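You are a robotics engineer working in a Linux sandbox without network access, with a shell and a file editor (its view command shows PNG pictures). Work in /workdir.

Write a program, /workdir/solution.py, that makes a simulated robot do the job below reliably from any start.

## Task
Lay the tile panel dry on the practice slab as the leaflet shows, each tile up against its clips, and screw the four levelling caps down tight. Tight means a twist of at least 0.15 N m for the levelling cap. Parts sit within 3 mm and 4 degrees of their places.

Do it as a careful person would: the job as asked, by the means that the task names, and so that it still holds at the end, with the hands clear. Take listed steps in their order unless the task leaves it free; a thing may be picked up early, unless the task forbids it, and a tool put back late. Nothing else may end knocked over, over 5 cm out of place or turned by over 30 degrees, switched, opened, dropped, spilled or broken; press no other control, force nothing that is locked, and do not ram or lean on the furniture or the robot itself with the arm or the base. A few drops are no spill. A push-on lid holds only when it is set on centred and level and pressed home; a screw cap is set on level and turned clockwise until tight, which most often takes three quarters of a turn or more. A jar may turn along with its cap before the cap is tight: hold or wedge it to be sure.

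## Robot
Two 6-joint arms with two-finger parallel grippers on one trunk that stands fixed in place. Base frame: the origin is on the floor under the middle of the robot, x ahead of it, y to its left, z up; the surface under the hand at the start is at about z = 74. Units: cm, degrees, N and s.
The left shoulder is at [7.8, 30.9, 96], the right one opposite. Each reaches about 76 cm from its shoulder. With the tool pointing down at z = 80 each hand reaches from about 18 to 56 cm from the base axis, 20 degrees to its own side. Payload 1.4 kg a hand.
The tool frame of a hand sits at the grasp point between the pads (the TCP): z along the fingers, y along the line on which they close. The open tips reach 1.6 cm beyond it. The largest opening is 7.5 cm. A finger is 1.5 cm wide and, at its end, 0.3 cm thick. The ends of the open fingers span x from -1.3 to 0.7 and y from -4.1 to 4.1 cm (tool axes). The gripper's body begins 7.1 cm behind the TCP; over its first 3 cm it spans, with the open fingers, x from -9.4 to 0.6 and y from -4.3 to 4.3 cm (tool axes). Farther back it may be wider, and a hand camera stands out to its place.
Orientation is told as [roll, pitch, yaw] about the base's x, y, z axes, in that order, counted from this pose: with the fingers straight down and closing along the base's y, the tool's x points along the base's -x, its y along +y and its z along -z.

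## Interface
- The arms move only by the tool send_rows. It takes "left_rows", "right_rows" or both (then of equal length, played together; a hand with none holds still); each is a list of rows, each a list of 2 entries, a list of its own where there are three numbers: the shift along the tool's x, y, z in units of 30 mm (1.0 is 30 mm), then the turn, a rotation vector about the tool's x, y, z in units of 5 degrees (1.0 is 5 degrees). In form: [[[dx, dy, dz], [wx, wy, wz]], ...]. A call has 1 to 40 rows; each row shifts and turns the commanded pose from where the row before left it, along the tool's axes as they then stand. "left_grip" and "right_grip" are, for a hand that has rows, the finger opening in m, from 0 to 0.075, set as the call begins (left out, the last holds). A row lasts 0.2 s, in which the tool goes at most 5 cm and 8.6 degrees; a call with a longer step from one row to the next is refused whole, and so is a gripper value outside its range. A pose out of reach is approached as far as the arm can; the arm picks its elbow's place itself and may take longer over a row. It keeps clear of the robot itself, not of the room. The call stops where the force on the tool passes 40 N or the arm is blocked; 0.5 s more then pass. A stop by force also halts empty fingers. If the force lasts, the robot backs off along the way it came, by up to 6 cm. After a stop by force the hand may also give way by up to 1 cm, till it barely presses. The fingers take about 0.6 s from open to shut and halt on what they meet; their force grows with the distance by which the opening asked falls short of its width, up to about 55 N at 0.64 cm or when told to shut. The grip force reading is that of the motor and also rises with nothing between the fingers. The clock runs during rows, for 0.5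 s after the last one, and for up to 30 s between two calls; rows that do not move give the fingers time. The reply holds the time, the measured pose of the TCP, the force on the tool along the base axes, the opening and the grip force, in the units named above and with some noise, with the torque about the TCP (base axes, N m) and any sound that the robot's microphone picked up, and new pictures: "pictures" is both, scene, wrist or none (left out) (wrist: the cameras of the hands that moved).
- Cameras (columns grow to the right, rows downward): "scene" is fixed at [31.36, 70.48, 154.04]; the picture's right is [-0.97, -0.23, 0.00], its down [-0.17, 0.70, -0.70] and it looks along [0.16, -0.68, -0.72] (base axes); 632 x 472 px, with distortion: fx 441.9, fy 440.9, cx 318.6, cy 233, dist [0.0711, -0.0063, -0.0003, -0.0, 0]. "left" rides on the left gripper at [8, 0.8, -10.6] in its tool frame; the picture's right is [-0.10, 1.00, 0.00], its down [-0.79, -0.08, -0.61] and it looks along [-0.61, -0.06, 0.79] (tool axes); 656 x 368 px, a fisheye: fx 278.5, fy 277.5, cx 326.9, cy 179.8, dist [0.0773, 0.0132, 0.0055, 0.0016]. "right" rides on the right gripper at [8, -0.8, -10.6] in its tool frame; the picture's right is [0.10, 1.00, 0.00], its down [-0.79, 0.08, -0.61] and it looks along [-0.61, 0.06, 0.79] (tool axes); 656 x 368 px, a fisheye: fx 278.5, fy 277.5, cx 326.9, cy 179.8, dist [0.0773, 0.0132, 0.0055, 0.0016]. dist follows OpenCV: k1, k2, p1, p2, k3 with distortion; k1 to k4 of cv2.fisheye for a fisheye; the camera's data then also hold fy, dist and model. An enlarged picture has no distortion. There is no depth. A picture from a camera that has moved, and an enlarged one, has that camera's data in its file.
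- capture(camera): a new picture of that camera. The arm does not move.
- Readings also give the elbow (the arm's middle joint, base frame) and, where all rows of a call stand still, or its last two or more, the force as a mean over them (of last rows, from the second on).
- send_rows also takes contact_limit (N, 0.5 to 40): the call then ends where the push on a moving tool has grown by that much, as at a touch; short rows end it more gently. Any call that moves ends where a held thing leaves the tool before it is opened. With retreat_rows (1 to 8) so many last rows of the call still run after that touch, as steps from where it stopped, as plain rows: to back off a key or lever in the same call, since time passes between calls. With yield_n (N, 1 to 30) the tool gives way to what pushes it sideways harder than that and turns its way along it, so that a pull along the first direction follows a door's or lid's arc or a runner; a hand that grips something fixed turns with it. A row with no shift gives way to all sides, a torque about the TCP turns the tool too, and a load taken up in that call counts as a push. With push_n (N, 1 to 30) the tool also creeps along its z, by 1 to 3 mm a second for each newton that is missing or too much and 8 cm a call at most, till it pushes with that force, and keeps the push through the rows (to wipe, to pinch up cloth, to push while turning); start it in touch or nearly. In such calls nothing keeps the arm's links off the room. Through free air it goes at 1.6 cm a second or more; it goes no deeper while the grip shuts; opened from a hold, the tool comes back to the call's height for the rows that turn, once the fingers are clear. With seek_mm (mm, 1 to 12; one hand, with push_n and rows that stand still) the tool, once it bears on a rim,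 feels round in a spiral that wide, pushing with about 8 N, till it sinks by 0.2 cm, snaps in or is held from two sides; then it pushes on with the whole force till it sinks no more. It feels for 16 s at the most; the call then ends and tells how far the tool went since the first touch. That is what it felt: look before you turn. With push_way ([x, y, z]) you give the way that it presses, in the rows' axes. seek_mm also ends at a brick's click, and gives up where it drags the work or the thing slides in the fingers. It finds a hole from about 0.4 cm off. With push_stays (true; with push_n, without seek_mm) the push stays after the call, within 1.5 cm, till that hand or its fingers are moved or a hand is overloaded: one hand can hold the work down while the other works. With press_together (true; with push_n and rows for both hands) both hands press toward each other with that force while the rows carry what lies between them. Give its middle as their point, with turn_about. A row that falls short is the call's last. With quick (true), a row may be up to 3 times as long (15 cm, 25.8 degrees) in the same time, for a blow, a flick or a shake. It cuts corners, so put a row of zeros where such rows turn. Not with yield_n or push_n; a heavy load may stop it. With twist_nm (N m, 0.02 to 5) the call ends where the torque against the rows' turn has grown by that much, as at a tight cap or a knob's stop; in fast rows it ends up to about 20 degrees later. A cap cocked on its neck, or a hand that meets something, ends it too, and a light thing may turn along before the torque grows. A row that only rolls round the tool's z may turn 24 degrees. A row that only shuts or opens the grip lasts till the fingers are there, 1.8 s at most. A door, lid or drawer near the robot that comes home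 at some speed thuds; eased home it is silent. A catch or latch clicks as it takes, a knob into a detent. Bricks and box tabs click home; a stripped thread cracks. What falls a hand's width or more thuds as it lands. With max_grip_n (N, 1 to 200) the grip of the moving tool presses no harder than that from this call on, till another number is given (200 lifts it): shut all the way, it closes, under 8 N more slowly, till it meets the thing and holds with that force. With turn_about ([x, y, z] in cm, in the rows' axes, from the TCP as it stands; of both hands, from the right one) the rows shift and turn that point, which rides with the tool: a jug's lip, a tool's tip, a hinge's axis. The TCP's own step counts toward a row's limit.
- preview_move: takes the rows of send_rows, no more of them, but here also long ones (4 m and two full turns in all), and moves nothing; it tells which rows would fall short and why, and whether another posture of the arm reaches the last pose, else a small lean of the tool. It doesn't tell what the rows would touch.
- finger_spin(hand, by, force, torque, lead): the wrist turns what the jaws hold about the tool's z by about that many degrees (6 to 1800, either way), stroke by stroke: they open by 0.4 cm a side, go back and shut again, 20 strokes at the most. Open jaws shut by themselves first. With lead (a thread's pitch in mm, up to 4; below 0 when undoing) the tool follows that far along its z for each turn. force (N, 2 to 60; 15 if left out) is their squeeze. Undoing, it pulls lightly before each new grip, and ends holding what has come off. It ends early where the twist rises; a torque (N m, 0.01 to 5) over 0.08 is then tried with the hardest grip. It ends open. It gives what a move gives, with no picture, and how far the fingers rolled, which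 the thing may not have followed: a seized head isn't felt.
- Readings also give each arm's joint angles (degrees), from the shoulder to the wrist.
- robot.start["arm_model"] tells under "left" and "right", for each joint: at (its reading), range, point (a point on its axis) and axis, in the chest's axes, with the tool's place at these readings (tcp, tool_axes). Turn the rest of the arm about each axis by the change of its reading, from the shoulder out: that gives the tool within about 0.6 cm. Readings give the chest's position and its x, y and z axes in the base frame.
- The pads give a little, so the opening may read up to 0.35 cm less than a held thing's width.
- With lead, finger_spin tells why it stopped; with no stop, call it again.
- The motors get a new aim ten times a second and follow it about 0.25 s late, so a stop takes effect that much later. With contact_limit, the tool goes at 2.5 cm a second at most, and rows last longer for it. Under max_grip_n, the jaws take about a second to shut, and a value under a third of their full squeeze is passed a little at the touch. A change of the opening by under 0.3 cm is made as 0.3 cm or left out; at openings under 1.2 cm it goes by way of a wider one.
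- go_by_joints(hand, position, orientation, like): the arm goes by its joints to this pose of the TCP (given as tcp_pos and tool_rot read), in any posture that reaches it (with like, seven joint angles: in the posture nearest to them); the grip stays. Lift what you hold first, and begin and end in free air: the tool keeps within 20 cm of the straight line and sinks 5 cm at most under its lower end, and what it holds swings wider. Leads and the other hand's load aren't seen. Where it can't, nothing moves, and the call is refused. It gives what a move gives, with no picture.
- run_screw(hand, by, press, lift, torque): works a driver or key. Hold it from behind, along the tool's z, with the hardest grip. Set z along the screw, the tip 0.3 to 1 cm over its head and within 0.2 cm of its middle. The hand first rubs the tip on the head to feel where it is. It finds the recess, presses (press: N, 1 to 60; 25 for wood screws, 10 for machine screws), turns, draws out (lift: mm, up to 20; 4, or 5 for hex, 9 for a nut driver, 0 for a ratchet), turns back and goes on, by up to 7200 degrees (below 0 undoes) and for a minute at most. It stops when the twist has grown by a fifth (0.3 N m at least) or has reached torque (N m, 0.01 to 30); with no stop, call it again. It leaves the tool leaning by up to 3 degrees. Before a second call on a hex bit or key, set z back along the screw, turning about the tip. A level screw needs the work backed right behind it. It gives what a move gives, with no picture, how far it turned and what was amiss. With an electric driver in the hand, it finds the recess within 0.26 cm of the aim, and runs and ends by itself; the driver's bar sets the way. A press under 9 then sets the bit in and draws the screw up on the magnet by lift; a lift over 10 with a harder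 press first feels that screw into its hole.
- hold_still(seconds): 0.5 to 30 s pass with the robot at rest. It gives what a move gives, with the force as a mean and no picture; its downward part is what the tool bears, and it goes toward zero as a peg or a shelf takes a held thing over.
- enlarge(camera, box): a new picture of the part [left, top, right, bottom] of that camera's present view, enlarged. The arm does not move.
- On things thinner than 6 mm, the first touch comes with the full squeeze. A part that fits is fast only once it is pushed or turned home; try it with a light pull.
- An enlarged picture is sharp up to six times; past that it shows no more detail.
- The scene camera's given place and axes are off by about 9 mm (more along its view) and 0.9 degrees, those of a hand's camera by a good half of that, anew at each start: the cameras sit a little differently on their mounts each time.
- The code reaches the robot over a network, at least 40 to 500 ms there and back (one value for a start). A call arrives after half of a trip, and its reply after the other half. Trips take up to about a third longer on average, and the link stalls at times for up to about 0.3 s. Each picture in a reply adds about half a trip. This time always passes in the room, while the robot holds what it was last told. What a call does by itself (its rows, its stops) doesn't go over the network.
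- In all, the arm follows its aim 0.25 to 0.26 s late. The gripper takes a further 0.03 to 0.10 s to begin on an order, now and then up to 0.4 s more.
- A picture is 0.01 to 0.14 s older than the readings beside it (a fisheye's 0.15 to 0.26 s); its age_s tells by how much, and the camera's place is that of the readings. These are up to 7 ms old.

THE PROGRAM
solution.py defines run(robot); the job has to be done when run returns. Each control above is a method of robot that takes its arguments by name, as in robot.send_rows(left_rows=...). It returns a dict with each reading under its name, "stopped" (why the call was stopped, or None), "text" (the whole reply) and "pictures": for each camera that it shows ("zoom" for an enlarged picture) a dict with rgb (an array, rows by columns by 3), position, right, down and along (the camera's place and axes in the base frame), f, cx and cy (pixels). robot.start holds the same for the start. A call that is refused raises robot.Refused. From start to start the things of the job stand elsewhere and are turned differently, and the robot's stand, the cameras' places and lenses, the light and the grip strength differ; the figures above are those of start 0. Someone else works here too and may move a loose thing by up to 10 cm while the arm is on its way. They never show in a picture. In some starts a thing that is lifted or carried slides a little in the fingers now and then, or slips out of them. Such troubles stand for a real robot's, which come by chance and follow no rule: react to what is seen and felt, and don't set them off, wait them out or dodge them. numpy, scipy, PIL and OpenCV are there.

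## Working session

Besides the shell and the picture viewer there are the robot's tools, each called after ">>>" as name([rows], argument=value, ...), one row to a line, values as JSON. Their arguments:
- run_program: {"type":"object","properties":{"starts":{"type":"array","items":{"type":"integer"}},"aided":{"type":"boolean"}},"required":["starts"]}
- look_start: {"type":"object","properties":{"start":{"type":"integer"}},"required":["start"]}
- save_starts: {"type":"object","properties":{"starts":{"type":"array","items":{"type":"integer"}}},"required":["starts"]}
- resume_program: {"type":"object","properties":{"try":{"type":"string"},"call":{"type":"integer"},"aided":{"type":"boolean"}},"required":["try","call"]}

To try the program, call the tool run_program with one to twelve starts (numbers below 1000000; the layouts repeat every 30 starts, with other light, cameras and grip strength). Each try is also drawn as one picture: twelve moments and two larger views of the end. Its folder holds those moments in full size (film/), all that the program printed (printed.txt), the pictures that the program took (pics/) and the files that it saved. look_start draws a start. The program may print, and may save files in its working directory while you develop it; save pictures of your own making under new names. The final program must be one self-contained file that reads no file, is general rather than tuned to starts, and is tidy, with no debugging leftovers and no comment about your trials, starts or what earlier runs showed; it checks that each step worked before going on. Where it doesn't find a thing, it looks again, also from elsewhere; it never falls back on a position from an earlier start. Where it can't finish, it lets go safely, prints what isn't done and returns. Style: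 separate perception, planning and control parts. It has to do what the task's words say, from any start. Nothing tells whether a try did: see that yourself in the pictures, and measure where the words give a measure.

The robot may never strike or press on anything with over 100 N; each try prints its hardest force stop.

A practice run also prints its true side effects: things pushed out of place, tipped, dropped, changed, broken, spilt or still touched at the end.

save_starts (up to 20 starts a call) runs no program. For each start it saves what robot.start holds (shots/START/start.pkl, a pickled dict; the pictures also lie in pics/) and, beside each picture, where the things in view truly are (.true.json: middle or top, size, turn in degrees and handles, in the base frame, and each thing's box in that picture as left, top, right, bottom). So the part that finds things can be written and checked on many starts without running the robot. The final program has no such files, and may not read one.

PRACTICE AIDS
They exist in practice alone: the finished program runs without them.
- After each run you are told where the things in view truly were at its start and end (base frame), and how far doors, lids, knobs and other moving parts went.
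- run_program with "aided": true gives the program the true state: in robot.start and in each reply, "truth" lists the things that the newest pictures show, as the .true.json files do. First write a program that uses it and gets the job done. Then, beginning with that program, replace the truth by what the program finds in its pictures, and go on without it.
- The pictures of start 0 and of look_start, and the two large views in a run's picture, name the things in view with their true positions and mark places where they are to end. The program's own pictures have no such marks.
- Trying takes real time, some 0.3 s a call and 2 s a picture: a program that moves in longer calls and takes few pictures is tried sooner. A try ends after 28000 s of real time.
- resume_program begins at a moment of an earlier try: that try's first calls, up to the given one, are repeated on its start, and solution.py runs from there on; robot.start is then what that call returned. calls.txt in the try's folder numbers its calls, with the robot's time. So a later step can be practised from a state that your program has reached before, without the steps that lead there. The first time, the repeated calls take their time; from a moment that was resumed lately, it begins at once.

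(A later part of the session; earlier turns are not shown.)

```bash
cd /workdir/dev; cat src/70_arm.py src/80_skills.py
```

```text
# =============================================================================
# Control: moving a soft arm whose joints stick
# =============================================================================

ROW_SHIFT, ROW_TURN, MOST_ROWS = 30.0 / 10, 5.0, 40
JOINT_STIFFNESS = np.array([0.7, 1.4, 1.4, 0.11, 0.11, 0.11])


def read_pose(reply, hand):
    rotation = Rotation.from_euler("xyz", reply[hand + "_tool_rot"], degrees=True).as_matrix()
    return pose(reply[hand + "_tcp_pos"], rotation @ FINGERS_DOWN)


def eased(count):
    """Shares of a way for that many rows, starting and ending gently."""
    speeds = np.minimum(np.minimum(np.arange(1, count + 1), np.arange(count, 0, -1)), 3)
    return np.cumsum(speeds) / speeds.sum()


class Stopped(Exception):
    """The robot has ended a move by itself: the hand met something, or lost what it held."""


class Lag:
    """By how many degrees each joint trails its command, learnt by a Kalman filter for each.

    The terms are a middle, the friction against either way, the growth of both with the lever of
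    the hand's weight, and the sag under a load."""

    USUAL = [(0.03, -0.13, -0.38, 0.08, -0.03, 0.03), (0.35, 1.47, 0.9, 0.75, 0.7, 0.63),
             (0.0, -0.1, 0.0, 0.0, 0.35, 0.0), (0.0, 0.28, 0.0, 0.15, 0.0, 0.0), (1.0,) * 6]
    SIGMAS = [(0.1, 0.12, 0.22, 0.15, 0.07, 0.1), (0.05, 0.07, 0.1, 0.1, 0.05, 0.06),
              (0.0, 0.1, 0.25, 0.2, 0.15, 0.0), (0.0, 0.05, 0.2, 0.1, 0.05, 0.0), (0.35,) * 6]
    SCATTER = np.array([0.12, 0.22, 0.33, 0.26, 0.13, 0.14])

    def __init__(self):
        self.weights = np.array(self.USUAL).T
        self.spread = np.array([np.diag(sigmas ** 2) for sigmas in np.array(self.SIGMAS).T])

    @staticmethod
    def terms(directions, levers, sag):
        return np.stack([np.ones(6), directions, levers / 10, directions * levers / 10, sag], 1)

    def lead(self, *state):
        return (self.weights * self.terms(*state)).sum(axis=1)

    def learn(self, trails, directions, levers, sag):
        terms = self.terms(directions, levers, sag)
        misfits = trails - (self.weights * terms).sum(axis=1)
        for j in np.flatnonzero(directions):
            shared = self.spread[j] @ terms[j]
            expected = terms[j] @ shared + self.SCATTER[j] ** 2
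            gain = shared / max(expected, misfits[j] ** 2 / 6)
            self.weights[j] += gain * misfits[j]
            self.spread[j] -= np.outer(gain, shared)


class Arm:
    """One arm. It leads its commands by the joints' lag, and by what they give under a force.

    load is the weight in the hand and its point in the tool frame; bend is the part of the
    command that makes the tool press on something. The command is reckoned from the rows sent,
    and drifts; reckoned counts the calls since it was last set outright."""

    def __init__(self, robot, hand):
        self.robot, self.hand, self.side = robot, hand, 1 if hand == "left" else -1
        start = robot.start
        self.linkage = Linkage(self.side, start["chest position"])
        self.eye = Eye(self.linkage, start["pictures"][hand], read_pose(start, hand))
        self.calibration, self.lag = self.eye.calibration, Lag()
        self.load, self.bend, self.came, self.reckoned = None, np.zeros(6), np.zeros(6), 0
        self.aim = read_pose(start, hand)
        self.joints, self.slack = self.linkage.joints(self.aim), np.zeros(6)
        self._take(start)
        self.goal = self.posture

    @property
    def tool(self):
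        return self.calibration.tool(self.joints, self.slack)

    @property
    def posture(self):
        """The joints' readings without their play."""
        return self.joints - self.calibration.play * self.slack

    @property
    def command(self):
        return self.linkage.joints(self.aim)

    def _take(self, reply):
        """Takes up the readings of a reply; the joints and the tool's pose refine each other."""
        coarse = np.delete(reply[self.hand + "_joint angles"], 2)
        weights = 1 / np.array([0.006] * 3 + [0.03] * 3)
        slope = derivative(self.linkage.tool, coarse) * weights[:, None]
        misfit = twist_between(self.linkage.tool(coarse), read_pose(reply, self.hand)) * weights
        joints = coarse + np.linalg.solve(slope.T @ slope + np.eye(6) / 0.03 ** 2, slope.T @ misfit)
        self.slack = np.clip(self.slack + (joints - self.joints) / self.calibration.play, -1, 1)
        self.calibration.travel(joints - self.joints)
        self.joints, self.opening = joints, reply[self.hand + "_grip_width"]
        self.force, self.moment = np.array(reply[self.hand + "_contact_force"]), np.array(reply[self.hand + "_moment"])
        return reply

    def give(self, posture, force, point):
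        """By how much the joints give when the tool exerts a force (N) at a point of its own frame."""
        slope = derivative(lambda joints: self.calibration.tool(joints, 0.0) @ pose(point), posture)
        return slope[:3].T @ np.degrees(force) / 100 / JOINT_STIFFNESS

    def _burden(self, posture):
        """The levers of the hand's weight, and the sag under the load."""
        sag = np.zeros(6) if self.load is None else self.give(posture, UP * self.load[0], self.load[1])
        return self.linkage.levers(posture), sag

    def _rows(self, aims):
        rows = []
        for aim in aims:
            step = inverse(self.aim) @ aim
            shift, spin = step[:3, 3], turn_vector(step[:3, :3])
            parts = max(1, math.ceil(norm(shift) / 4.9), math.ceil(norm(spin) / 8.5))
            for i in range(parts):
                along = turn(spin * i / parts).T @ shift / parts
                rows.append([(along / ROW_SHIFT).tolist(), (spin / parts / ROW_TURN).tolist()])
            self.aim = aim
        return rows

    def send(self, commands, opening=None, squeeze=None, **options):
        """Plays joint commands as rows. Gives the last reply."""
        self.came, self.reckoned = np.zeros(6), self.reckoned + 1
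        rows = self._rows([self.linkage.tool(np.clip(command, LOWEST_JOINTS + 0.5, HIGHEST_JOINTS - 0.5))
                           for command in commands])
        if opening is not None:
            options[self.hand + "_grip"] = min(max(opening, 0.0), WIDEST_OPENING) / 100
        if squeeze is not None:
            options["max_grip_n"] = squeeze
        for first in range(0, len(rows), MOST_ROWS):
            reply = self._take(self.robot.send_rows(**{self.hand + "_rows": rows[first:first + MOST_ROWS]}, **options))
            if reply["stopped"] or "out of reach" in reply["text"]:
                self.take_aim()
                raise Stopped(reply["stopped"] or "out of reach")
        return reply

    def _at_ease(self):
        """The command with which the arm stays where it is and presses on nothing."""
        return self.joints + self.lag.lead(np.zeros(6), *self._burden(self.joints))

    def set_command(self, joints):
        """Sets the command outright, to joint angles near the present ones. Gives whether the robot took it."""
        aim = self.linkage.tool(joints)
        angles = Rotation.from_matrix(aim[:3, :3] @ FINGERS_DOWN).as_euler("xyz", degrees=True)
        before = self.tool  # DEV
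        try:
            self._take(self.robot.go_by_joints(hand=self.hand, position=aim[:3, 3].tolist(), orientation=angles.tolist(),
                                               like=np.insert(self.joints, 2, 0.0).tolist()))
        except self.robot.Refused:
            print("   refused")  # DEV
            return False
        REC.note(tag="sync", hand=self.hand, calls=self.reckoned, jump=twist_between(before, self.tool))  # DEV
        self.aim, self.reckoned = aim, 0
        return True

    def take_aim(self):
        """Sets the command anew where the arm stands, after the robot has changed it by itself."""
        joints = np.clip(self._at_ease(), LOWEST_JOINTS + 3, HIGHEST_JOINTS - 3)
        if not any(self.set_command(joints + lift * np.array([0, -1, 0.5, 0, 0, 0])) for lift in (0.0, 0.5, 1.5, 3.0)):
            self.aim, self.reckoned = self.linkage.tool(self.joints), math.inf
        self.goal, self.bend = self.posture, np.zeros(6)

    def cancel_drift(self, calls):
        if self.reckoned >= calls:
            self.set_command(self.command)

    def relax(self):
        """Takes the push out of the arm, so that it stays put when it is freed."""
        self.send([self._at_ease()])
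        self.goal, self.bend = self.posture, np.zeros(6)

    def follow(self, postures, speeds, opening=None, press=None, squeeze=None):
        """Moves through the postures, to each at about so many cm a row. Gives the ways the joints last turned.

        press is a force and its point; it builds up on the way, and the arm then goes on from its
        last goal rather than from where it is, and so keeps its push. With a squeeze, the jaws get
        to their opening before the arm sets out."""
        way = np.array([self.posture if press is None else self.goal, *postures])
        bend = np.zeros(6) if press is None else self.give(way[-1], *press)
        tools = [self.linkage.tool(posture) for posture in way]
        steps = [twist_between(a, b) for a, b in zip(tools, tools[1:])]
        lengths = np.cumsum([0.0] + [max(norm(step[:3]) / speed, norm(step[3:]) / min(4 * speed, 7.5), 1e-6)
                                     for step, speed in zip(steps, np.broadcast_to(speeds, len(steps)))])
        count = math.ceil(max(lengths[-1] + min(lengths[-1], 2), np.abs(bend - self.bend).max() / 0.8))
        shares = np.r_[0, eased(count)]
        timed = np.stack([np.interp(shares * lengths[-1], lengths, angles) for angles in way.T], 1)
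        commands, directions, run = self._led(timed)
        commands += self.bend + np.outer(shares, bend - self.bend)
        self.send(commands if squeeze is None else [self.command, *commands], opening, squeeze)
        self.goal, self.bend = way[-1], bend
        if press is None:
            self.slack = np.where(run > 1.5, directions, self.slack)
        REC.note(tag="follow", hand=self.hand, q=self.joints, cmd=self.command, goal=self.goal, dirs=directions, run=run, bend=bend, slack=self.slack, load=self.load, press=press, tool=self.tool)  # DEV
        return directions * (run > 1.0)

    def _led(self, timed):
        """Commands that lead each joint along its timed angles. Small turns back are left out."""
        ahead, directions, run = self.command - self.bend - timed[0], np.zeros(6), np.zeros(6)
        commands, held, burden = [], timed[0].copy(), self._burden(timed[-1])
        for i, posture in enumerate(timed[1:], 1):
            coming = np.sign(timed[i:] - timed[i - 1:-1])
            same_way = np.cumprod(coming == coming[0], axis=0).sum(axis=0)
            stretch = timed[i - 1 + same_way, np.arange(6)] - held
            going = (np.abs(stretch) > 0.08) | (coming[0] == directions)
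            going &= (posture - held) * coming[0] > 0
            run = np.where(going, np.where(coming[0] == directions, run, 0) + np.abs(posture - held), run)
            directions = np.where(going, coming[0], directions)
            ahead = np.where(going, self.lag.lead(directions, *burden) + self.calibration.play * directions, ahead)
            if i == 1:
                commands.append(held + ahead)
            held = np.where(going, posture, held)
            commands.append(held + ahead)
        return np.array(commands), directions, run

    def travel(self, postures, speeds, opening=None):
        """Moves through free air, so that the lag can be learnt once the arm has come to rest."""
        self.came = self.follow(postures, speeds, opening)

    def glide(self, tools, speeds, opening=None, press=None, squeeze=None):
        """Moves the tool along straight lines through some poses."""
        postures, paces = [], []
        start = self.tool if press is None else self.calibration.tool(self.goal, 0.0)
        for a, b, speed in zip([start, *tools], tools, np.broadcast_to(speeds, len(tools))):
            twist = twist_between(a, b)
            count = 1 + int(max(norm(twist[:3]) / 1.5, norm(twist[3:]) / 5))
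            postures += [self.calibration.joints(moved(a, twist * (i + 1) / count)) for i in range(count)]
            paces += [speed] * count
        self.follow(postures, paces, opening, press, squeeze)

    def grip(self, opening, squeeze=None):
        self.send([self.command], opening, squeeze)

    def twist(self, point, readings=1):
        """The torque (N m) that the motors feel against a clockwise turn about an upright axis, friction included."""
        torques = []
        for i in range(readings):
            if i:
                self.send([self.command])
            torques.append(self.moment[2] + np.cross((self.tool[:3, 3] - point) / 100, self.force)[2])
        return float(np.mean(torques))

    def picture(self):
        """A picture from the hand's camera once the arm has come to rest."""
        came, pictures = self.came, self.send([self.command], pictures="wrist")["pictures"]
        REC.note(tag="lag", hand=self.hand, trail=self.command - self.joints, came=came, burden=self._burden(self.joints), lead=self.lag.lead(came, *self._burden(self.joints)), weights=self.lag.weights.copy())  # DEV
        self.lag.learn(self.command - self.joints, came, *self._burden(self.joints))
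        return (pictures if self.hand in pictures else self.robot.capture(camera=self.hand)["pictures"])[self.hand]

    def look(self, closely=None):
        """Takes a picture and, if points are given, an enlarged one round them."""
        look = self.eye.look([self.picture()], self.joints, self.slack, self.opening)
        if closely is not None:
            self.enlarge(look, closely)
        return look

    def enlarge(self, look, points):
        wide = look.views[0]
        pixels = wide.project(look.in_camera(points))
        half = np.clip(np.ptp(pixels, axis=0).max() / 2 + 12, 60, 150)
        middle = np.clip((pixels.min(axis=0) + pixels.max(axis=0)) / 2, half, wide.size - half)
        box = [int(v) for v in (*(middle - half), *(middle + half))]
        look.views.append(View(self.robot.enlarge(camera=self.hand, box=box)["pictures"]["zoom"], self.eye.grey))


# =============================================================================
# Control: looking about
# =============================================================================

PARKING = (28.0, 42.0, 96.0)
FIRST_VIEWS = [((36, 12, 97), -20, 10), ((34, 22, 104), -30, 25), ((36, 4, 102), 0, 20), ((40, 26, 98), -55, 10)]
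SLAB_VIEWS = [(24, -30, 10, 0), (20, -85, 0, 12), (22, 45, 15, -10), (19, 0, 28, 0)]
BOARD_VIEWS = [(6, 26, 10), (6, 38, 10), (-13, 38, 0), (-13, 26, 0)]
CLOSE_VIEWS = [(-80, 0), (0, 0), (-45, 15), (40, 10)]


class Lookout:
    """Both arms, one at a time, and the scene that they keep in view. held is the part in the
    busy arm's hand, and grip tells how it sits there."""

    def __init__(self, robot):
        self.arms = [Arm(robot, hand) for hand in ("left", "right")]
        self.scene = Scene()
        self.busy = list(self.arms)
        self.held = self.grip = None

    def _move(self, arm, posture, opening=None):
        points = [finger_points(*sorted((round(arm.opening, 1), round(opening or arm.opening, 1)))), HAND_BODY]
        if self.held is not None:
            shape = self.held.kind.shape
            points.append(apply(inverse(self.grip.tool), np.r_[shape.corners, shape.points]))
        way = passage(arm.calibration, Terrain(self.scene.others(self.held)), arm.posture, posture, np.concatenate(points))
        arm.travel(way, [2.5] + [3.0 if self.held else 4.0] * (len(way) - 3) + [1.2, 1.2], opening)

    def park(self, arm):
        self._move(arm, arm.linkage.joints(pose(np.multiply(PARKING, (1, arm.side, 1)), tool_rotation(0))))
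        self.busy.remove(arm)

    def use(self, arm):
        for other in [other for other in self.busy if other is not arm]:
            self.park(other)
        self.busy = [arm]

    def travel(self, arm, tool, opening=None):
        self.use(arm)
        self._move(arm, arm.calibration.joints(tool), opening)

    def look(self, arm, closely=None):
        """Takes pictures, and corrects the arm's calibration if the slab shows in them."""
        look = arm.look(closely)
        if self.held is not None:
            self.held.pose = look.tool @ inverse(self.grip.tool)
        before = look.tool  # DEV
        look.anchored = arm.eye.learn_from_slab(look, self.scene.parts)
        REC.note(tag="look", hand=arm.hand, eye=look.eye, tool=look.tool, pred=before, ok=look.anchored, fit=arm.eye.last and (arm.eye.last.agreement, arm.eye.last.seen), grey=arm.eye.grey, w=look.opening, nv=len(look.views), parts=[(p.kind.name, p.pose, p.placed) for p in self.scene.parts])  # DEV
        return look

    def view(self, arm, point, distance, yaw, tilt, roll=0.0, closely=None):
        """A look at a point, or None where the arm can't get one."""
        tool = viewpoint(arm.calibration, np.array(point, float), distance, yaw, tilt, roll)
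        if tool is None:
            return None
        self.travel(arm, tool, WIDEST_OPENING)
        return self.look(arm, closely)

    def find_slab(self, arm):
        self.use(arm)
        for position, yaw, tilt in FIRST_VIEWS:
            tool = pose(np.multiply(position, (1, arm.side, 1)), tool_rotation(yaw * arm.side, tilt))
            self._move(arm, arm.linkage.joints(tool), WIDEST_OPENING)
            if arm.eye.find_slab(arm.picture(), arm.joints, arm.slack, arm.opening):
                return True
        return False

    def calibrate(self, arm):
        """Learns the arm's errors from looks at the slab and at its own fingers."""
        fingers_seen = 0
        for distance, yaw, tilt, roll in SLAB_VIEWS:
            look = self.view(arm, (0, 3 * arm.side, 0), distance, yaw * arm.side, tilt, roll * arm.side)
            if look is not None and fingers_seen < 2:
                arm.enlarge(look, apply(look.tool, [(0, 4.5, 1.5), (0, -4.5, -2)]))
                fingers_seen += arm.eye.learn_from_fingers(look)

    def survey(self, arm):
        for x, y, tilt in BOARD_VIEWS:
            look = self.view(arm, (x, y * arm.side, BOARD_Z), 30, 0, tilt)
            if look is not None:
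                self.scene.update(look)

    def nearest_arm(self, point):
        """The arm whose shoulder is nearest to a point; the busy one is kept unless it is much farther."""
        return min(self.arms, key=lambda arm: norm(apply(arm.calibration.base, arm.linkage.shoulder) - point)
                   - 8 * (arm in self.busy))

    def search_round(self, point, kind):
        """Looks for what is lacking of a kind: first round a point, then all over the bench."""
        spots = [np.array((x, y, BOARD_Z)) for x in (-14, 0, 14) for y in range(-45, 46, 15)]
        spots.sort(key=lambda spot: norm(spot - point))
        for spot, yaw in [(point, 0), (point, 40), (point, -40)] + [(spot, 0) for spot in spots]:
            if kind not in self.scene.lacking():
                break
            look = self.view(self.nearest_arm(spot), spot, 26, yaw, 10)
            if look is not None:
                self.scene.update(look)
        return kind not in self.scene.lacking()

    def inspect(self, place, part, from_here=False):
        """Looks at a part from one side after another till it is clear whether it sits in a place.
        Gives None if it does not show."""
        seen, part.spread = 0, spread_of(0.25, 2.5)
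        for yaw, tilt in [(None, None)] * from_here + CLOSE_VIEWS:
            corners = apply(part.pose, part.kind.shape.corners)
            arm = self.busy[0] if yaw is None else self.nearest_arm(part.centre)
            look = self.look(arm, corners) if yaw is None else self.view(
                arm, part.centre, 15 + part.kind.shape.radius / 2, yaw * arm.side, tilt, closely=corners)
            shown = look is not None and look.anchored and self.scene.refine(part, look)
            if look is not None and look.anchored: print(f"   #{REC.n} inspect", yaw, shown, self.scene.last.credit and round(self.scene.last.credit, 2), place.error(self.scene.last), "sd", np.sqrt(np.diag(self.scene.last.spread)), place.verdict(part)); REC.note(tag="rest", kind=part.kind.name, pose=self.scene.last.pose, place=place.pose)  # DEV
            seen += shown
            if shown and place.verdict(part) is not None and (seen > 1 or part.kind is not TRIM):
                return place.verdict(part)
        return bool((np.abs(place.error(part)) < SEATING_LIMITS[part.kind.sort]).all()) if seen else None
```

```bash
cd /workdir/dev; cat src/82_hands.py src/90_job.py rec.py
```

```text
# =============================================================================
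# Control: taking a part, setting it down, pushing it
# =============================================================================

GRIP_FORCE = {"tile": 45, "trim": 50, "clip": 30, "cap": 25}
WEIGHT = {"tile": 1.1, "trim": 0.4, "clip": 0.03, "cap": 0.1}
DOWN_FORCE, SLIDE_FORCE, SCREW_FORCE = 1.2, 0.8, 1.0
LIGHT_SQUEEZE, TIGHT_TWIST = 10.0, 0.24


class Hands(Lookout):

    def approach(self, route):
        """Brings a hand over a part and looks at it from there. Gives the pick, if the part is still there."""
        part, pick = route.part, route.pick()
        for _ in range(3):
            if pick is None:
                break
            self.travel(pick.arm, pick_hover(pick.tool), WIDEST_OPENING if pick.opening < 4 else pick.opening)
            planned = pick.tool
            self.scene.update(self.look(pick.arm, apply(part.pose, part.kind.shape.corners)))
            if part not in self.scene.parts:
                break
            pick = route.renew(self.scene.others(part), pick)
            if pick is not None and np.all(np.abs(twist_between(planned, pick.tool)) < (1.5, 1.5, 1.5, 10, 10, 10)):
                return pick
        return None

    @staticmethod
    def _close_in(arm, tool):
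        """Repeats the end of a move while the arm has stuck short of it. Gives whether it has got there."""
        for _ in range(2):
            if np.all(np.abs(twist_between(tool, arm.tool)[:3]) < (0.3, 0.3, 0.18)):
                break
            arm.glide([tool], 0.3)
        print("   at", _, twist_between(tool, arm.tool))  # DEV
        return norm(twist_between(tool, arm.tool)[:3]) < 0.7

    def holds(self, arm, grip):
        return 0.08 < arm.opening and -0.45 < arm.opening - grip.width < 0.6

    def take(self, part, pick):
        """Takes a part from its hover. Gives whether the hand holds it."""
        arm = pick.arm
        arm.glide([backed_off(pick.tool, 3.2), backed_off(pick.tool, 1.0), pick.tool], (1.0, 0.9, 0.5), pick.opening)
        arrived = self._close_in(arm, pick.tool)
        if arrived:
            arm.grip(0.0, GRIP_FORCE[part.kind.sort])
        print("   width", arm.opening, pick.grip.width)  # DEV
        if arrived and self.holds(arm, pick.grip):
            self.held, self.grip = part, grip_made(part, pick, arm.tool, arm.opening)
            arm.load = WEIGHT[part.kind.sort], apply(inverse(self.grip.tool), part.kind.shape.centre)
        else:
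            arm.grip(pick.opening)
            part.failed_grips.append((arm.hand, pick.grip))
        arm.glide([backed_off(arm.tool, 3.0)], 0.8)
        return self.held is not None

    def measure_grip(self, arm):
        """Looks how the part sits in the hand. Gives by how far its corners differ from what was thought."""
        part, shape = self.held, self.held.kind.shape
        look = self.look(arm, apply(arm.tool @ inverse(self.grip.tool), shape.corners))
        guess, best = look.tool @ inverse(self.grip.tool), None
        for shifts, turns in ((0.15, 0.06, 0.15), (1.5, 3, 1.5)), ((0.7, 0.1, 0.7), (10, 15, 5)):
            spread = spread_at(spread_of(shifts, turns, look.tool[:3, :3]), guess[:3, 3] - look.tool[:3, 3])
            fit = fit_shape(part.kind, guess, spread, look, self.scene.others(part))
            if best is None or fit.agreement > best.agreement + 0.1:
                best = fit
            if best.agreement > 0.8:
                break
        if best.holds(0.5, 0.2):
            part.pose, self.grip.tool = best.pose, inverse(best.pose) @ look.tool
        print(f"   #{REC.n} grip {best.agreement:.2f} {best.seen:.2f}", twist_between(inverse(look.tool) @ guess, inverse(self.grip.tool)), look.anchored)  # DEV
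        REC.note(tag="grip", kind=part.kind.name, pose=part.pose, guess=guess)  # DEV
        return np.linalg.norm(apply(part.pose, shape.corners) - apply(guess, shape.corners), axis=1).max()

    def bring(self, route, arm):
        """Carries the held part to over where it is to be set down. Gives the put, if there is one."""
        for _ in range(3):
            put = route.put(arm, self.grip)
            if put is None:
                break
            self.travel(arm, put.poses[0] @ self.grip.tool)
            if self.measure_grip(arm) < 0.6:
                break
        return put

    def descend(self, arm, put):
        """Lowers the held part in stages till it touches down. Gives False if it comes to rest too high."""
        touch, height = put.poses[1], put.way.height
        corners = self.held.kind.shape.corners
        print("   hover", twist_between(put.poses[0], self.held.pose))  # DEV
        for level in np.linspace(height, -0.2, 2 + int(height / 1.3))[1:]:
            arm.glide([shifted(touch, UP * level) @ self.grip.tool], 0.4)
            rise = (apply(arm.tool @ inverse(self.grip.tool), corners) - apply(touch, corners))[:, 2].max() - max(level, 0)
            print(f"   level {level:.1f} rise {rise:.2f}", twist_between(shifted(touch, UP * max(level, 0)), arm.tool @ inverse(self.grip.tool)))  # DEV
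            if rise > (0.6 if level > 0 else 0.48):
                return False
        return True

    def slide(self, arm, stage, goal):
        """Pushes the held part down and up against its guides. Gives whether they have stopped it in its place."""
        point = apply(inverse(goal @ self.grip.tool), stage.point)
        aim, force = shifted(goal, 0.12 * stage.push - 0.1 * UP), SLIDE_FORCE * stage.push - DOWN_FORCE * UP
        for _ in range(4):
            arm.glide([aim @ self.grip.tool], 0.2 if stage.push.any() else 1.2, press=(force, point))
            short = (stage.point - apply(arm.tool, point)) * stage.push
            yaw = twist_between(goal @ self.grip.tool, arm.tool)[5]
            print("   slide", force, "miss", apply(arm.tool, point) - stage.point, twist_between(goal @ self.grip.tool, arm.tool)[3:])  # DEV
            if not stage.push.any() or short.min() < -0.35 or (short.max() < 0.08 and abs(yaw) < 0.9):
                break
            force = force + 0.7 * stage.push * (short > 0.08)
            aim = turned_about(aim, -UP * yaw * 0.8 * (abs(yaw) > 0.6), stage.point)
        return np.abs(short).max() < 0.35

    def set_down(self, route, arm):
        """Carries the held part on and lets go of it. Gives the put, or None if it is still held."""
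        for _ in range(3):
            put = self.bring(route, arm)
            if put is None:
                break
            print(f"  #{REC.n} put", put.is_final, desc(put.poses[-1] @ self.grip.tool), round(put.cost, 1), put.way.stages[-1].push)  # DEV
            if self.descend(arm, put) and all(self.slide(arm, *pair) for pair in zip(put.way.stages[1:], put.poses[2:])):
                self.measure_grip(arm); print("   seen", twist_between(put.poses[-1], self.held.pose))  # DEV
                self.release(arm, put.way.rest)
                return put
            arm.relax()
            arm.glide([shifted(arm.tool, UP * put.way.height)], 0.5)
        return None

    def release(self, arm, rest):
        """Lets go of the held part, which should come to rest at that pose, and backs off."""
        part, grip = self.held, self.grip
        self.held = self.grip = arm.load = None
        part.pose, part.spread = rest, spread_of(0.15, 1.5)
        terrain = Terrain(self.scene.others(part))
        gap = min((RELEASE_GAP, 0.4, 0.7), key=lambda gap: terrain.crowding(arm.tool[None], grip.width, grip.opening(gap))[0] - gap)
        arm.relax()
        arm.grip(grip.opening(gap))
        arm.glide([backed_off(arm.tool, 1.5), backed_off(arm.tool, 5.0)], (0.5, 1.2))
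        arm.grip(WIDEST_OPENING)

    def push(self, push, distance, force):
        """Pushes a part over that distance, up to its stop."""
        arm = push.arm
        start, end = (shifted(push.tool, push.direction * way) for way in (-PUSH_RUN_UP, distance + 0.1))
        self.travel(arm, shifted(start, UP * 2.5), push.opening)
        self.look(arm)
        arm.glide([start], 0.5)
        if self._close_in(arm, start):
            arm.glide([push.tool], 0.25)
            for strength in force, force + 0.8, force + 1.6:
                arm.glide([end], 0.2, press=(push.direction * strength, UP * FINGER_TIP))
                print("   pushed", strength, twist_between(end, arm.tool))  # DEV
                if twist_between(arm.tool, end)[:3] @ push.direction < 0.2:
                    break
            arm.relax()
        back = shifted(arm.tool, -push.direction * 0.5)
        arm.glide([back, shifted(back, UP * 4.5)], (0.4, 1.2))
        arm.grip(WIDEST_OPENING)

    def screw(self, stroke, foot, height):
        """Turns a cap down from that height. Gives whether it has got tight.

        The first stroke is made with open jaws, to learn the friction in the joints. The squeeze is
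        light, so that the pads slip before the thread can strip, and grows only as far as needed."""
        arm, point = stroke.arm, apply(inverse(stroke.tools[0]), foot + UP * 2.4)
        drop, squeeze, idle, tight = THREAD_PITCH * stroke.angle / 360, LIGHT_SQUEEZE, [], False
        self.travel(arm, backed_off(shifted(stroke.tools[0], UP * height), 3.0), stroke.opening)
        self.look(arm)
        arm.glide([shifted(stroke.tools[0], UP * height)], 0.7)
        while height > -0.5:
            heights = np.maximum(np.linspace(height, height - drop * bool(idle), len(stroke.tools)), 0.2)
            tools, height = shifted(stroke.tools, np.outer(heights, UP)), height - drop * bool(idle)
            arm.glide(tools[1:], 1.9, 0.0 if idle else stroke.opening, (-UP * SCREW_FORCE * bool(idle), point), squeeze)
            reading = arm.twist(foot, 1 if idle else 3)
            print(f"   #{REC.n} h {height:.2f} sq {squeeze:.0f} twist {reading:.2f}", twist_between(tools[-1], arm.tool), arm.force, arm.opening)  # DEV
            if not idle or reading - np.median(idle) < 0.08:
                idle.append(reading)
                squeeze *= 1.2 if height < -0.2 else 1.0
            else:
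                twist = arm.twist(foot, 3) - np.median(idle)
                print(f"     firm {twist:.2f}", twist_between(tools[-1], arm.tool))  # DEV
                if tight := twist > TIGHT_TWIST:
                    break
                squeeze *= np.clip(1.15 * TIGHT_TWIST / max(twist, 0.01), 1.15, 1.5)
            arm.glide(shifted(stroke.tools[-2::-1], UP * heights[-1]), 1.9, stroke.opening, squeeze=squeeze)
            arm.cancel_drift(6)
        arm.relax()
        arm.glide([backed_off(arm.tool, 1.5), backed_off(arm.tool, 5.0)], (0.5, 1.2), stroke.opening, squeeze=squeeze)
        arm.grip(WIDEST_OPENING)
        return tight

    def recover(self):
        """After a stop: lifts the hands clear. Gives the part that has slipped out, if one has."""
        lost = None
        for arm in self.busy:
            with contextlib.suppress(Stopped):
                arm.relax()
            if self.held is not None and not self.holds(arm, self.grip):
                lost, self.held.pose = self.held, arm.tool @ inverse(self.grip.tool)
                self.held = self.grip = arm.load = None
            with contextlib.suppress(Stopped):
                if self.held is None:
                    arm.grip(arm.opening + 0.6)
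                arm.glide([backed_off(arm.tool, 3.0)], 0.8)
        return lost


# =============================================================================
# The job
# =============================================================================

MOST_TRIES = 10
PUSH_OPENING = 6.8


class Job:
    """Works through the leaflet's steps, and goes back to whatever is found out of its place."""

    def __init__(self, robot):
        self.hands = Hands(robot)
        self.scene, self.steps = self.hands.scene, leaflet_steps()
        self.places = [place for step in self.steps for place in step]

    def get_ready(self):
        for arm in self.hands.arms:
            if not self.hands.find_slab(arm):
                return False
            self.hands.calibrate(arm)
            self.hands.survey(arm)
        return True

    def loose(self, kind):
        """The loose parts of a kind; if one of them lies on the slab, that one."""
        parts = [part for part in self.scene.parts if part.kind is kind and not part.placed]
        return [part for part in parts if over_slab(part.centre)] or parts

    def route_to(self, place):
        parts = [self.hands.held] if self.hands.held else self.loose(place.kind)
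        return best_route(self.hands.arms, parts, self.scene.parts, place) if parts else None

    def next_place(self):
        """The open place of the earliest step; of several, the one that is hardest to serve."""
        for step in self.steps:
            places = [place for place in step if place.part is None]
            if places:
                begun = [place for place in places if place.tries]
                return begun[0] if begun else max(places, key=lambda place: getattr(self.route_to(place), "cost", 0))
        return None

    def vacate(self, place):
        place.part.placed, place.part = False, None

    def forget(self, part):
        """Gives up the pose of a part that is not where it was thought to be, and looks for it."""
        self.scene.parts = self.scene.others(part)
        self.hands.search_round(np.array([*part.centre[:2], 0.0]), part.kind)

    def carry(self, route):
        """Takes a part along one leg of a route. Gives the put, or None if that has not worked."""
        hands = self.hands
        if hands.held is None:
            pick = hands.approach(route)
            if pick is None:
                if route.part not in self.scene.parts:
                    self.forget(route.part)
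                return None
            print(f"#{REC.n} {route.place.name}: {pick.arm.hand} {desc(pick.tool)} cost {route.cost:.1f}")  # DEV
            if not hands.take(route.part, pick):
                return None
            hands.measure_grip(pick.arm)
        return hands.set_down(route, hands.busy[0])

    def push_home(self, place, part):
        """Pushes a tile up to its clips, if it lies flat in line with them. Gives whether it was pushed."""
        error = place.error(part)
        if place.outward is None or np.any(np.abs(error) > (2.0, 0.3, 0.3, 2.0, 3.0, 8.0)) or error[:3] @ place.outward < 0:
            return False
        point = place.pose[:3, 3] + place.outward * (2.5 + error[:3] @ place.outward) - Y_AXIS * np.sign(place.pose[1, 3])
        push = plan_push(self.hands.arms, Terrain(self.scene.parts), point, -place.outward, PUSH_OPENING, (0.3, 0.95))
        print(f"  #{REC.n} push", push and (push.arm.hand, desc(push.tool), round(push.cost, 1)))  # DEV
        if push is not None:
            self.hands.push(push, error[:3] @ place.outward, 1.0)
            part.pose = place.pose
        return push is not None

    def confirm(self, place, part, from_here):
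        """Checks that a part sits in its place, and pushes it there if that is all it lacks."""
        sits = self.hands.inspect(place, part, from_here)
        for _ in range(3):
            if sits is not False or not self.push_home(place, part):
                break
            sits = self.hands.inspect(place, part, True)
        if sits:
            place.part, part.placed = part, True
        elif sits is None:
            self.forget(part)
        return sits

    def serve(self, place):
        """One try at a place."""
        route = self.route_to(place)
        if route is None:
            self.hands.search_round(place.pose[:3, 3], place.kind)
            return
        put = self.carry(route)
        if put is not None and put.is_final:
            self.confirm(place, route.part, True)

    def work(self):
        while (place := self.next_place()) is not None and place.tries < MOST_TRIES:
            REC.checkpoint(self)  # DEV
            if place.kind is CAP: break  # DEV
            place.tries += 1
            try:
                self.serve(place)
            except Stopped as stop:
                print(f"#{REC.n} STOPPED", stop)  # DEV
                lost = self.hands.recover()
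                if lost is not None:
                    self.forget(lost)

    def finish(self):
        for arm in list(self.hands.busy):
            self.hands.park(arm)
        undone = [place.name for place in self.places if place.part is None]
        print("Not done: " + ", ".join(undone) if undone else "The panel is laid and its caps are tight.")


def run(robot):
    job = Job(robot)
    if job.get_ready():
        job.work()
    job.finish()


# ---- dev recorder
import pickle as _pk,copy as _cp
np.set_printoptions(precision=2,suppress=True,linewidth=170)
def desc(T):
    y=T[:3,1];return f'{T[:3,3].round(1)} yaw{math.degrees(math.atan2(-y[0],y[1])):.0f} t{math.degrees(math.asin(-T[2,0])):.0f} r{math.degrees(math.asin(y[2])):.0f}'
_ARM=('aim','joints','slack','goal','opening','bend')
class _Rec:
    def __init__(s,robot):
        s._r=robot;s.Refused=robot.Refused;s.start=robot.start;s._f=open('rec.pkl','wb');s.n=0;s._put('start',{},robot.start)
    def _put(s,name,kw,r):
        r=dict(r);r['pictures']={k:{a:b for a,b in p.items() if a!='rgb'} for k,p in r.get('pictures',{}).items()}
        if name=='start':s._start=r
        _pk.dump((name,kw,r),s._f);s._f.flush()
    def note(s,**kw):_pk.dump(('note',kw,s.n),s._f);s._f.flush()
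    def checkpoint(s,job):
        h=job.hands;P=job.scene.parts
        if h.held is None:s.note(tag='ck',start=s._start,n=s.n,busy=[a.hand for a in h.busy],
            arms=[dict({k:getattr(a,k) for k in _ARM},cal=(a.calibration.state,a.calibration.spread,a.calibration.base),grey=a.eye.grey,lag=(a.lag.weights,a.lag.spread)) for a in h.arms],
            parts=[(p.kind.name,p.pose,p.spread,p.credit,p.placed) for p in P],places=[(P.index(p.part) if p.part in P else None,p.tries,getattr(p,'tight',False)) for p in job.places])
    def restore(s,ck):
        s.start=s._start=ck['start'];job=Job(s);h=job.hands;K={k.name:k for k in STOCK}
        for a,d in zip(h.arms,ck['arms']):
            for k in _ARM:setattr(a,k,d[k])
            a.calibration.state,a.calibration.spread,a.calibration.base=d['cal'];a.eye.grey=d['grey'];a.lag.weights,a.lag.spread=d['lag']
        h.busy=[a for a in h.arms if a.hand in ck['busy']];job.scene.parts=P=[Part(K[p[0]],*p[1:]) for p in ck['parts']]
        for p,(i,t,tight) in zip(job.places,ck['places']):p.part=None if i is None else P[i];p.tries=t;p.tight=tight
        return job
    def __getattr__(s,name):
        f=getattr(s._r,name)
        def g(**kw):
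            try:r=f(**kw)
            except s.Refused as e:
                _pk.dump(('refused',kw,str(e)),s._f);raise
            s.n+=1;s._put(name,kw,r);return r
        return g
_run=run
def run(robot):
    global REC
    REC=_Rec(robot);_run(REC)
```

```bash
cd /workdir; ls runs/012_start24 runs/013_start24 | head -40; grep -n "w\[" runs/013_start24/printed.txt | head -5; grep -n "w\[" runs/014_start24/printed.txt | head -4; grep -n "white tile in the far" -A22 runs/012_start24/printed.txt; cat dev/exp/e10.py
```

```text
runs/012_start24:
calls.txt
film
film.png
pics
printed.txt
rec.pkl
solution.py

runs/013_start24:
calls.txt
film
film.png
pics
printed.txt
rec.pkl
solution.py
245:#455 the white tile in the far row at y = 0: left [ 1.8 40.   0.8] yaw2 t10 r0 cost 0.5
246-   at 0 [ 0.03  0.06 -0.03 -0.02 -0.27  0.07]
247-   width 4.94 5.0
248-   #460 grip 0.91 0.80 [ 0.01 -0.    0.05 -0.04  0.   -0.05] True
249-   #463 grip 0.88 0.80 [ 0.01  0.   -0.   -0.2   0.11  0.11] True
250-  #463 put True [6.1 0.1 1.7] yaw-90 t11 r-0 0.5 [0. 1. 0.]
251-   hover [-0.11 -0.03 -0.15  0.01 -0.32 -0.31]
252-   level 1.0 rise -0.46 [-0.4   0.17 -0.53  0.46  0.55 -0.25]
253-   level -0.2 rise 0.02 [ 0.02 -0.08  0.01 -0.03 -0.12  0.36]
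254-   slide [ 0.   0.8 -1.2] miss [ 0.    0.19 -0.05] [-0.5  -0.29  0.25]
255-   slide [ 0.   0.8 -1.2] miss [ 0.05  0.17 -0.  ] [-0.61 -0.41  0.21]
256-   #469 grip 0.95 0.76 [-0.01  0.   -0.    0.09 -0.09 -0.1 ] True
257-   seen [-0.01  0.14  0.07 -0.63 -0.24  0.26]
258-   #475 inspect None True 0.99 [ 0.74  0.04  0.01 -0.31  0.08  0.36] sd [0.01 0.04 0.08 0.32 0.55 0.12] False
259-  #475 push ('left', '[8.8 0.  1.9] yaw-0 t20 r0', np.float64(0.8))
260-   at 0 [-0.01  0.11  0.1  -0.01 -0.13 -0.12]
261-   pushed 1.0 [-0.04  0.01  0.27 -0.01 -0.21  0.08]
262-   #485 inspect None True 0.99 [-0.07  0.02  0.02  0.32 -0.82  0.25] sd [0.03 0.02 0.05 0.59 0.37 0.38] True
263-#488 the green tile in the far row at y = 10: left [-10.5  40.1   0.6] yaw-0 t-1 r-0 cost 0.7
264-   at 0 [ 0.    0.22 -0.12 -0.16 -0.28  0.15]
265-   width 4.96 5.0
266-   #493 grip 0.92 0.79 [ 0.04 -0.02 -0.08  0.22  0.49 -0.87] True
267-   #496 grip 0.82 0.77 [ 0.    0.01  0.01 -0.13  0.26 -0.13] True
import pickle,traceback
def last_ck(run):
    ck=None
    with open(f'/workdir/runs/{run}/rec.pkl','rb') as f:
        while True:
            try:e=pickle.load(f)
            except EOFError:return ck
            if e[0]=='note' and e[1].get('tag')=='ck':ck=e[1]
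_take0=Arm._take
def _take1(self,reply):
    t=[l for l in reply.get('text','').split('\n') if any(w in l.lower() for w in('sound','heard','crack','click'))]
    if t:print('SOUND',t)
    self.truth=reply.get('truth') or getattr(self,'truth',None);return _take0(self,reply)
Arm._take=_take1
def truth(arm,foot=(47.7,9.2)):
    T=arm.truth['things'] if isinstance(arm.truth,dict) else arm.truth or []
    return ' '.join(f"{t['name'][:1] if 'tile' in t['name'] else t['name'][-4:]}{t['centre']}{t['yaw']:.0f}/{t['tilt']}" for t in T if math.dist(t['centre'][:2],foot)<(6.5 if 'tile' in t['name'] else 2)).replace(', ',',')
def run(robot):
    import os
    for variant in range(5):
        try:os.mkdir(f'/tmp/variant{variant}');break
        except FileExistsError:pass
    print('variant',variant)
    ck=last_ck('012_start24');job=REC.restore(ck);hands=job.hands
    place=job.steps[-2][0];foot=place.pose[:3,3]
    for a in hands.arms:a.cancel_drift(0)
    part=min(job.loose(CAP),key=lambda p:norm(p.centre[:2]-(12,41)))
    for _ in range(2):
        put=job.carry(best_route(hands.arms,[part],job.scene.parts,place))
        if put and put.is_final:break
    hands.inspect(place,part,True);print(truth(hands.busy[0]))
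    stroke=plan_stroke(hands.arms,Terrain([p for p in job.scene.parts if norm(p.centre[:2]-foot[:2])>1]),foot)
    arm=stroke.arm;point=apply(inverse(stroke.tools[0]),foot+UP*2.4);height=1.2
    hands.travel(arm,backed_off(shifted(stroke.tools[0],UP*height),3),stroke.opening);hands.look(arm);arm.glide([shifted(stroke.tools[0],UP*height)],.7)
    send=arm.send;take_aim=arm.take_aim
    def state(tag,goal):print(f'#{REC.n} {tag} Mz {arm.moment[2]:.2f} F{arm.force} w{arm.opening}',twist_between(goal,arm.tool))
    def pic():arm.send([arm.command],pictures='wrist');print('      ',truth(arm))
    for k in range(12):
        heights=np.maximum(np.linspace(height,height-.15,len(stroke.tools)),0.2);height-=.15
        tools=shifted(stroke.tools,np.outer(heights,UP))
        arm.send=lambda c,o=None,s=None,**kw:send(c,o,s,twist_nm=(0.08,0.2)[variant%2],**kw);arm.take_aim=lambda:None
        try:arm.glide(tools[1:],1.9,0.,(-UP*1.0,point),(40,55)[variant%2]);stop=None
        except Stopped as s:stop=s
        del arm.send,arm.take_aim
        i=int(np.argmin([norm(twist_between(t,arm.tool)[3:]) for t in tools]))
        state(f'k{k} h{height:.2f} i{i} {stop}',tools[i])
        if stop:
            arm.take_aim();state('aimed',tools[i])
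        if k>=6 or k==2 or stop:pic()
        arm.grip(stroke.opening)
        if i:arm.glide(shifted(stroke.tools[i-1::-1],UP*heights[-1]),1.9)
        if k%2 or stop:arm.cancel_drift(0)
        if stop and height<0.4:break
    hands.look(arm);print(truth(arm))
    start=shifted(stroke.tools[2],UP*.2);arm.glide([start],1.0)
    arm.glide([turned_about(start,-UP*5,foot)],.3);arm.send([arm.command]);state('dry',turned_about(start,-UP*5,foot))
    arm.grip(0,200);state('shut',turned_about(start,-UP*5,foot))
    try:
      for a in (6,7,8,9,10,11,12,13,14,16,18,20,23,26,30,35,40):
        goal=turned_about(start,-UP*a,foot);arm.glide([goal],.2,None,(-UP*1.0,point));arm.send([arm.command]);state(f'step {a}',goal)
        if a in(8,11,14,20,30,40):pic()
    except Stopped as s:print(s)
    arm.relax();arm.grip(3.8);arm.glide([backed_off(arm.tool,5)],1.0);arm.grip(7.5);part.pose=place.pose;hands.inspect(place,part,True);print(truth(arm))
```

```bash
cd /workdir; sed -n 263,400p runs/012_start24/printed.txt | grep -v "level\|width\|hover"; ls runs/012_start24/film
```

```text
#488 the green tile in the far row at y = 10: left [-10.5  40.1   0.6] yaw-0 t-1 r-0 cost 0.7
   at 0 [ 0.    0.22 -0.12 -0.16 -0.28  0.15]
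   #493 grip 0.92 0.79 [ 0.04 -0.02 -0.08  0.22  0.49 -0.87] True
   #496 grip 0.82 0.77 [ 0.    0.01  0.01 -0.13  0.26 -0.13] True
  #496 put True [ 6.1 10.3  1.5] yaw-91 t0 r0 1.6 [ 0. -1.  0.]
   slide [ 0.  -0.8 -1.2] miss [-0.29 -0.25 -0.1 ] [-0.24  0.26 -0.15]
   slide [ 0.  -0.8 -1.2] miss [-0.36 -0.26 -0.08] [ 0.77  0.07 -0.66]
   #502 grip 0.88 0.77 [-0.   -0.02 -0.02  0.18 -0.4   0.33] True
   seen [-0.33 -0.21  0.03  0.38  0.33 -1.  ]
   #508 inspect None True 0.97 [ 0.41 -0.17  0.11  1.36  0.36 -0.79] sd [0.01 0.03 0.08 0.46 0.8  0.13] False
  #508 push ('left', '[8.7 9.4 1.8] yaw-0 t10 r0', np.float64(0.8))
   at 0 [-0.2   0.01 -0.02 -0.06 -0.07 -0.06]
   pushed 1.0 [ 0.05  0.08  0.05 -0.03 -0.27  0.15]
   #518 inspect None True 0.89 [-0.06 -0.02  0.1   0.06  0.99  0.38] sd [0.02 0.01 0.05 0.59 0.41 0.29] True
#521 the green tile in the near row at y = 10: left [ 2.2 32.1  0.6] yaw-0 t-1 r0 cost 0.7
   at 0 [ 0.01  0.1   0.05 -0.09 -0.03 -0.3 ]
   #526 grip 0.87 0.74 [-0.01 -0.01 -0.06  0.23  0.47 -0.25] True
   #529 grip 0.80 0.78 [ 0.02  0.01  0.45 -0.67 -4.15  0.38] True
   #532 grip 0.80 0.78 [-0.   -0.    0.   -0.    0.02  0.04] True
  #532 put True [-6.  10.2  2. ] yaw-90 t-4 r-0 0.5 [ 0. -1.  0.]
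   slide [ 0.  -0.8 -1.2] miss [ 0.   -0.16  0.03] [-0.05  0.16  0.09]
   slide [ 0.  -0.8 -1.2] miss [ 0.03 -0.15 -0.01] [ 0.72 -0.45 -0.11]
   #538 grip 0.88 0.78 [-0.    0.   -0.    0.08 -0.09 -0.03] True
   seen [ 0.01 -0.12  0.09  0.68 -0.34 -0.11]
   #544 inspect None True 0.9 [-0.73 -0.12  0.16  1.11  0.33  0.06] sd [0.01 0.02 0.08 0.52 0.98 0.12] False
  #544 push ('left', '[-9.8  9.4  1.9] yaw-0 t27 r0', np.float64(0.7))
   at 0 [-0.11  0.12 -0.08  0.12  0.18 -0.19]
   pushed 1.0 [-0.1   0.1  -0.09  0.27  0.15  0.02]
   #554 inspect None True 0.63 [-0.06  0.02  0.07 -0.19 -0.32 -0.04] sd [0.05 0.01 0.04 0.36 0.23 0.46] True
#557 the green tile in the near row at y = -10: left [-10.6  24.1   0.7] yaw2 t9 r0 cost 1.0
   at 0 [ 0.24  0.08  0.04 -0.02 -0.16 -0.14]
   #562 grip 0.74 0.80 [-0.03 -0.03 -0.05  0.42  0.26  0.2 ] True
   #565 grip 0.72 0.79 [ 0.14  0.01 -0.04 -0.27 -0.83 -0.24] True
  #565 put True [ -6.  -10.6   1.7] yaw-90 t10 r0 0.5 [0. 1. 0.]
   slide [ 0.   0.8 -1.2] miss [-0.04  0.01  0.07] [-0.09 -0.32  0.11]
   slide [ 0.   0.8 -1.2] miss [0.01 0.05 0.08] [-0.36  0.02  0.09]
   #571 grip 0.88 0.74 [ 0.1   0.01 -0.05 -0.05 -0.69 -0.26] True
   seen [-0.    0.15  0.17 -1.05  0.01  0.29]
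   #577 inspect None True 0.87 [-0.73 -0.1   0.23 -0.39 -0.17  0.37] sd [0.01 0.04 0.08 0.42 1.06 0.13] False
  #577 push ('left', '[-9.8 -9.4  1.9] yaw-0 t27 r0', np.float64(0.7))
   at 0 [-0.14 -0.1  -0.03 -0.18  0.21 -0.22]
   pushed 1.0 [-0.09  0.1  -0.22  0.16 -0.01  0.11]
   #587 inspect None True 0.67 [-0.03  0.06  0.08  0.22 -0.36  0.4 ] sd [0.05 0.01 0.04 0.33 0.22 0.43] True
#591 the white tile in the near row at y = 0: right [-18.5 -41.2   0.8] yaw-7 t10 r-0 cost 0.7
   at 0 [-0.11  0.03  0.1  -0.27  0.11 -0.4 ]
   #596 grip 0.93 0.80 [-0.06  0.   -0.01 -0.33 -0.04 -0.42] True
   #599 grip 0.77 0.80 [-0.01  0.    0.02 -0.09 -0.01  0.02] True
  #599 put True [-6.1 -0.3  1.8] yaw90 t9 r-0 0.5 [0. 1. 0.]
   slide [ 0.   0.8 -1.2] miss [0.08 0.11 0.08] [-0.43 -0.16 -0.3 ]
   slide [ 0.   0.8 -1.2] miss [-0.    0.22  0.07] [-0.28  0.03 -0.1 ]
   #605 grip 0.92 0.79 [ 0.01 -0.   -0.    0.06 -0.14  0.02] True
   seen [ 0.08  0.16  0.1  -0.12 -0.04 -0.12]
   #611 inspect None True 0.92 [-0.67  0.19  0.02  0.5  -0.1  -0.2 ] sd [0.01 0.04 0.08 0.35 0.59 0.12] False
  #611 push ('left', '[-9.7  0.   1.9] yaw-0 t27 r0', np.float64(0.6))
   at 0 [ 0.01 -0.09 -0.04  0.11 -0.07 -0.15]
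   pushed 1.0 [-0.08 -0.01 -0.14  0.03  0.05  0.01]
   #622 inspect None True 0.95 [ 0.    0.05  0.01  0.01 -0.19  0.18] sd [0.05 0.01 0.04 0.27 0.25 0.33] True
Not done: the cap at x = 3, y = 5, the cap at x = 3, y = -5, the cap at x = -3, y = 5, the cap at x = -3, y = -5
00_0s.png
01_38s.png
02_89s.png
03_129s.png
04_183s.png
05_288s.png
06_400s.png
07_618s.png
08_727s.png
09_853s.png
10_1057s.png
11_1188s.png
```

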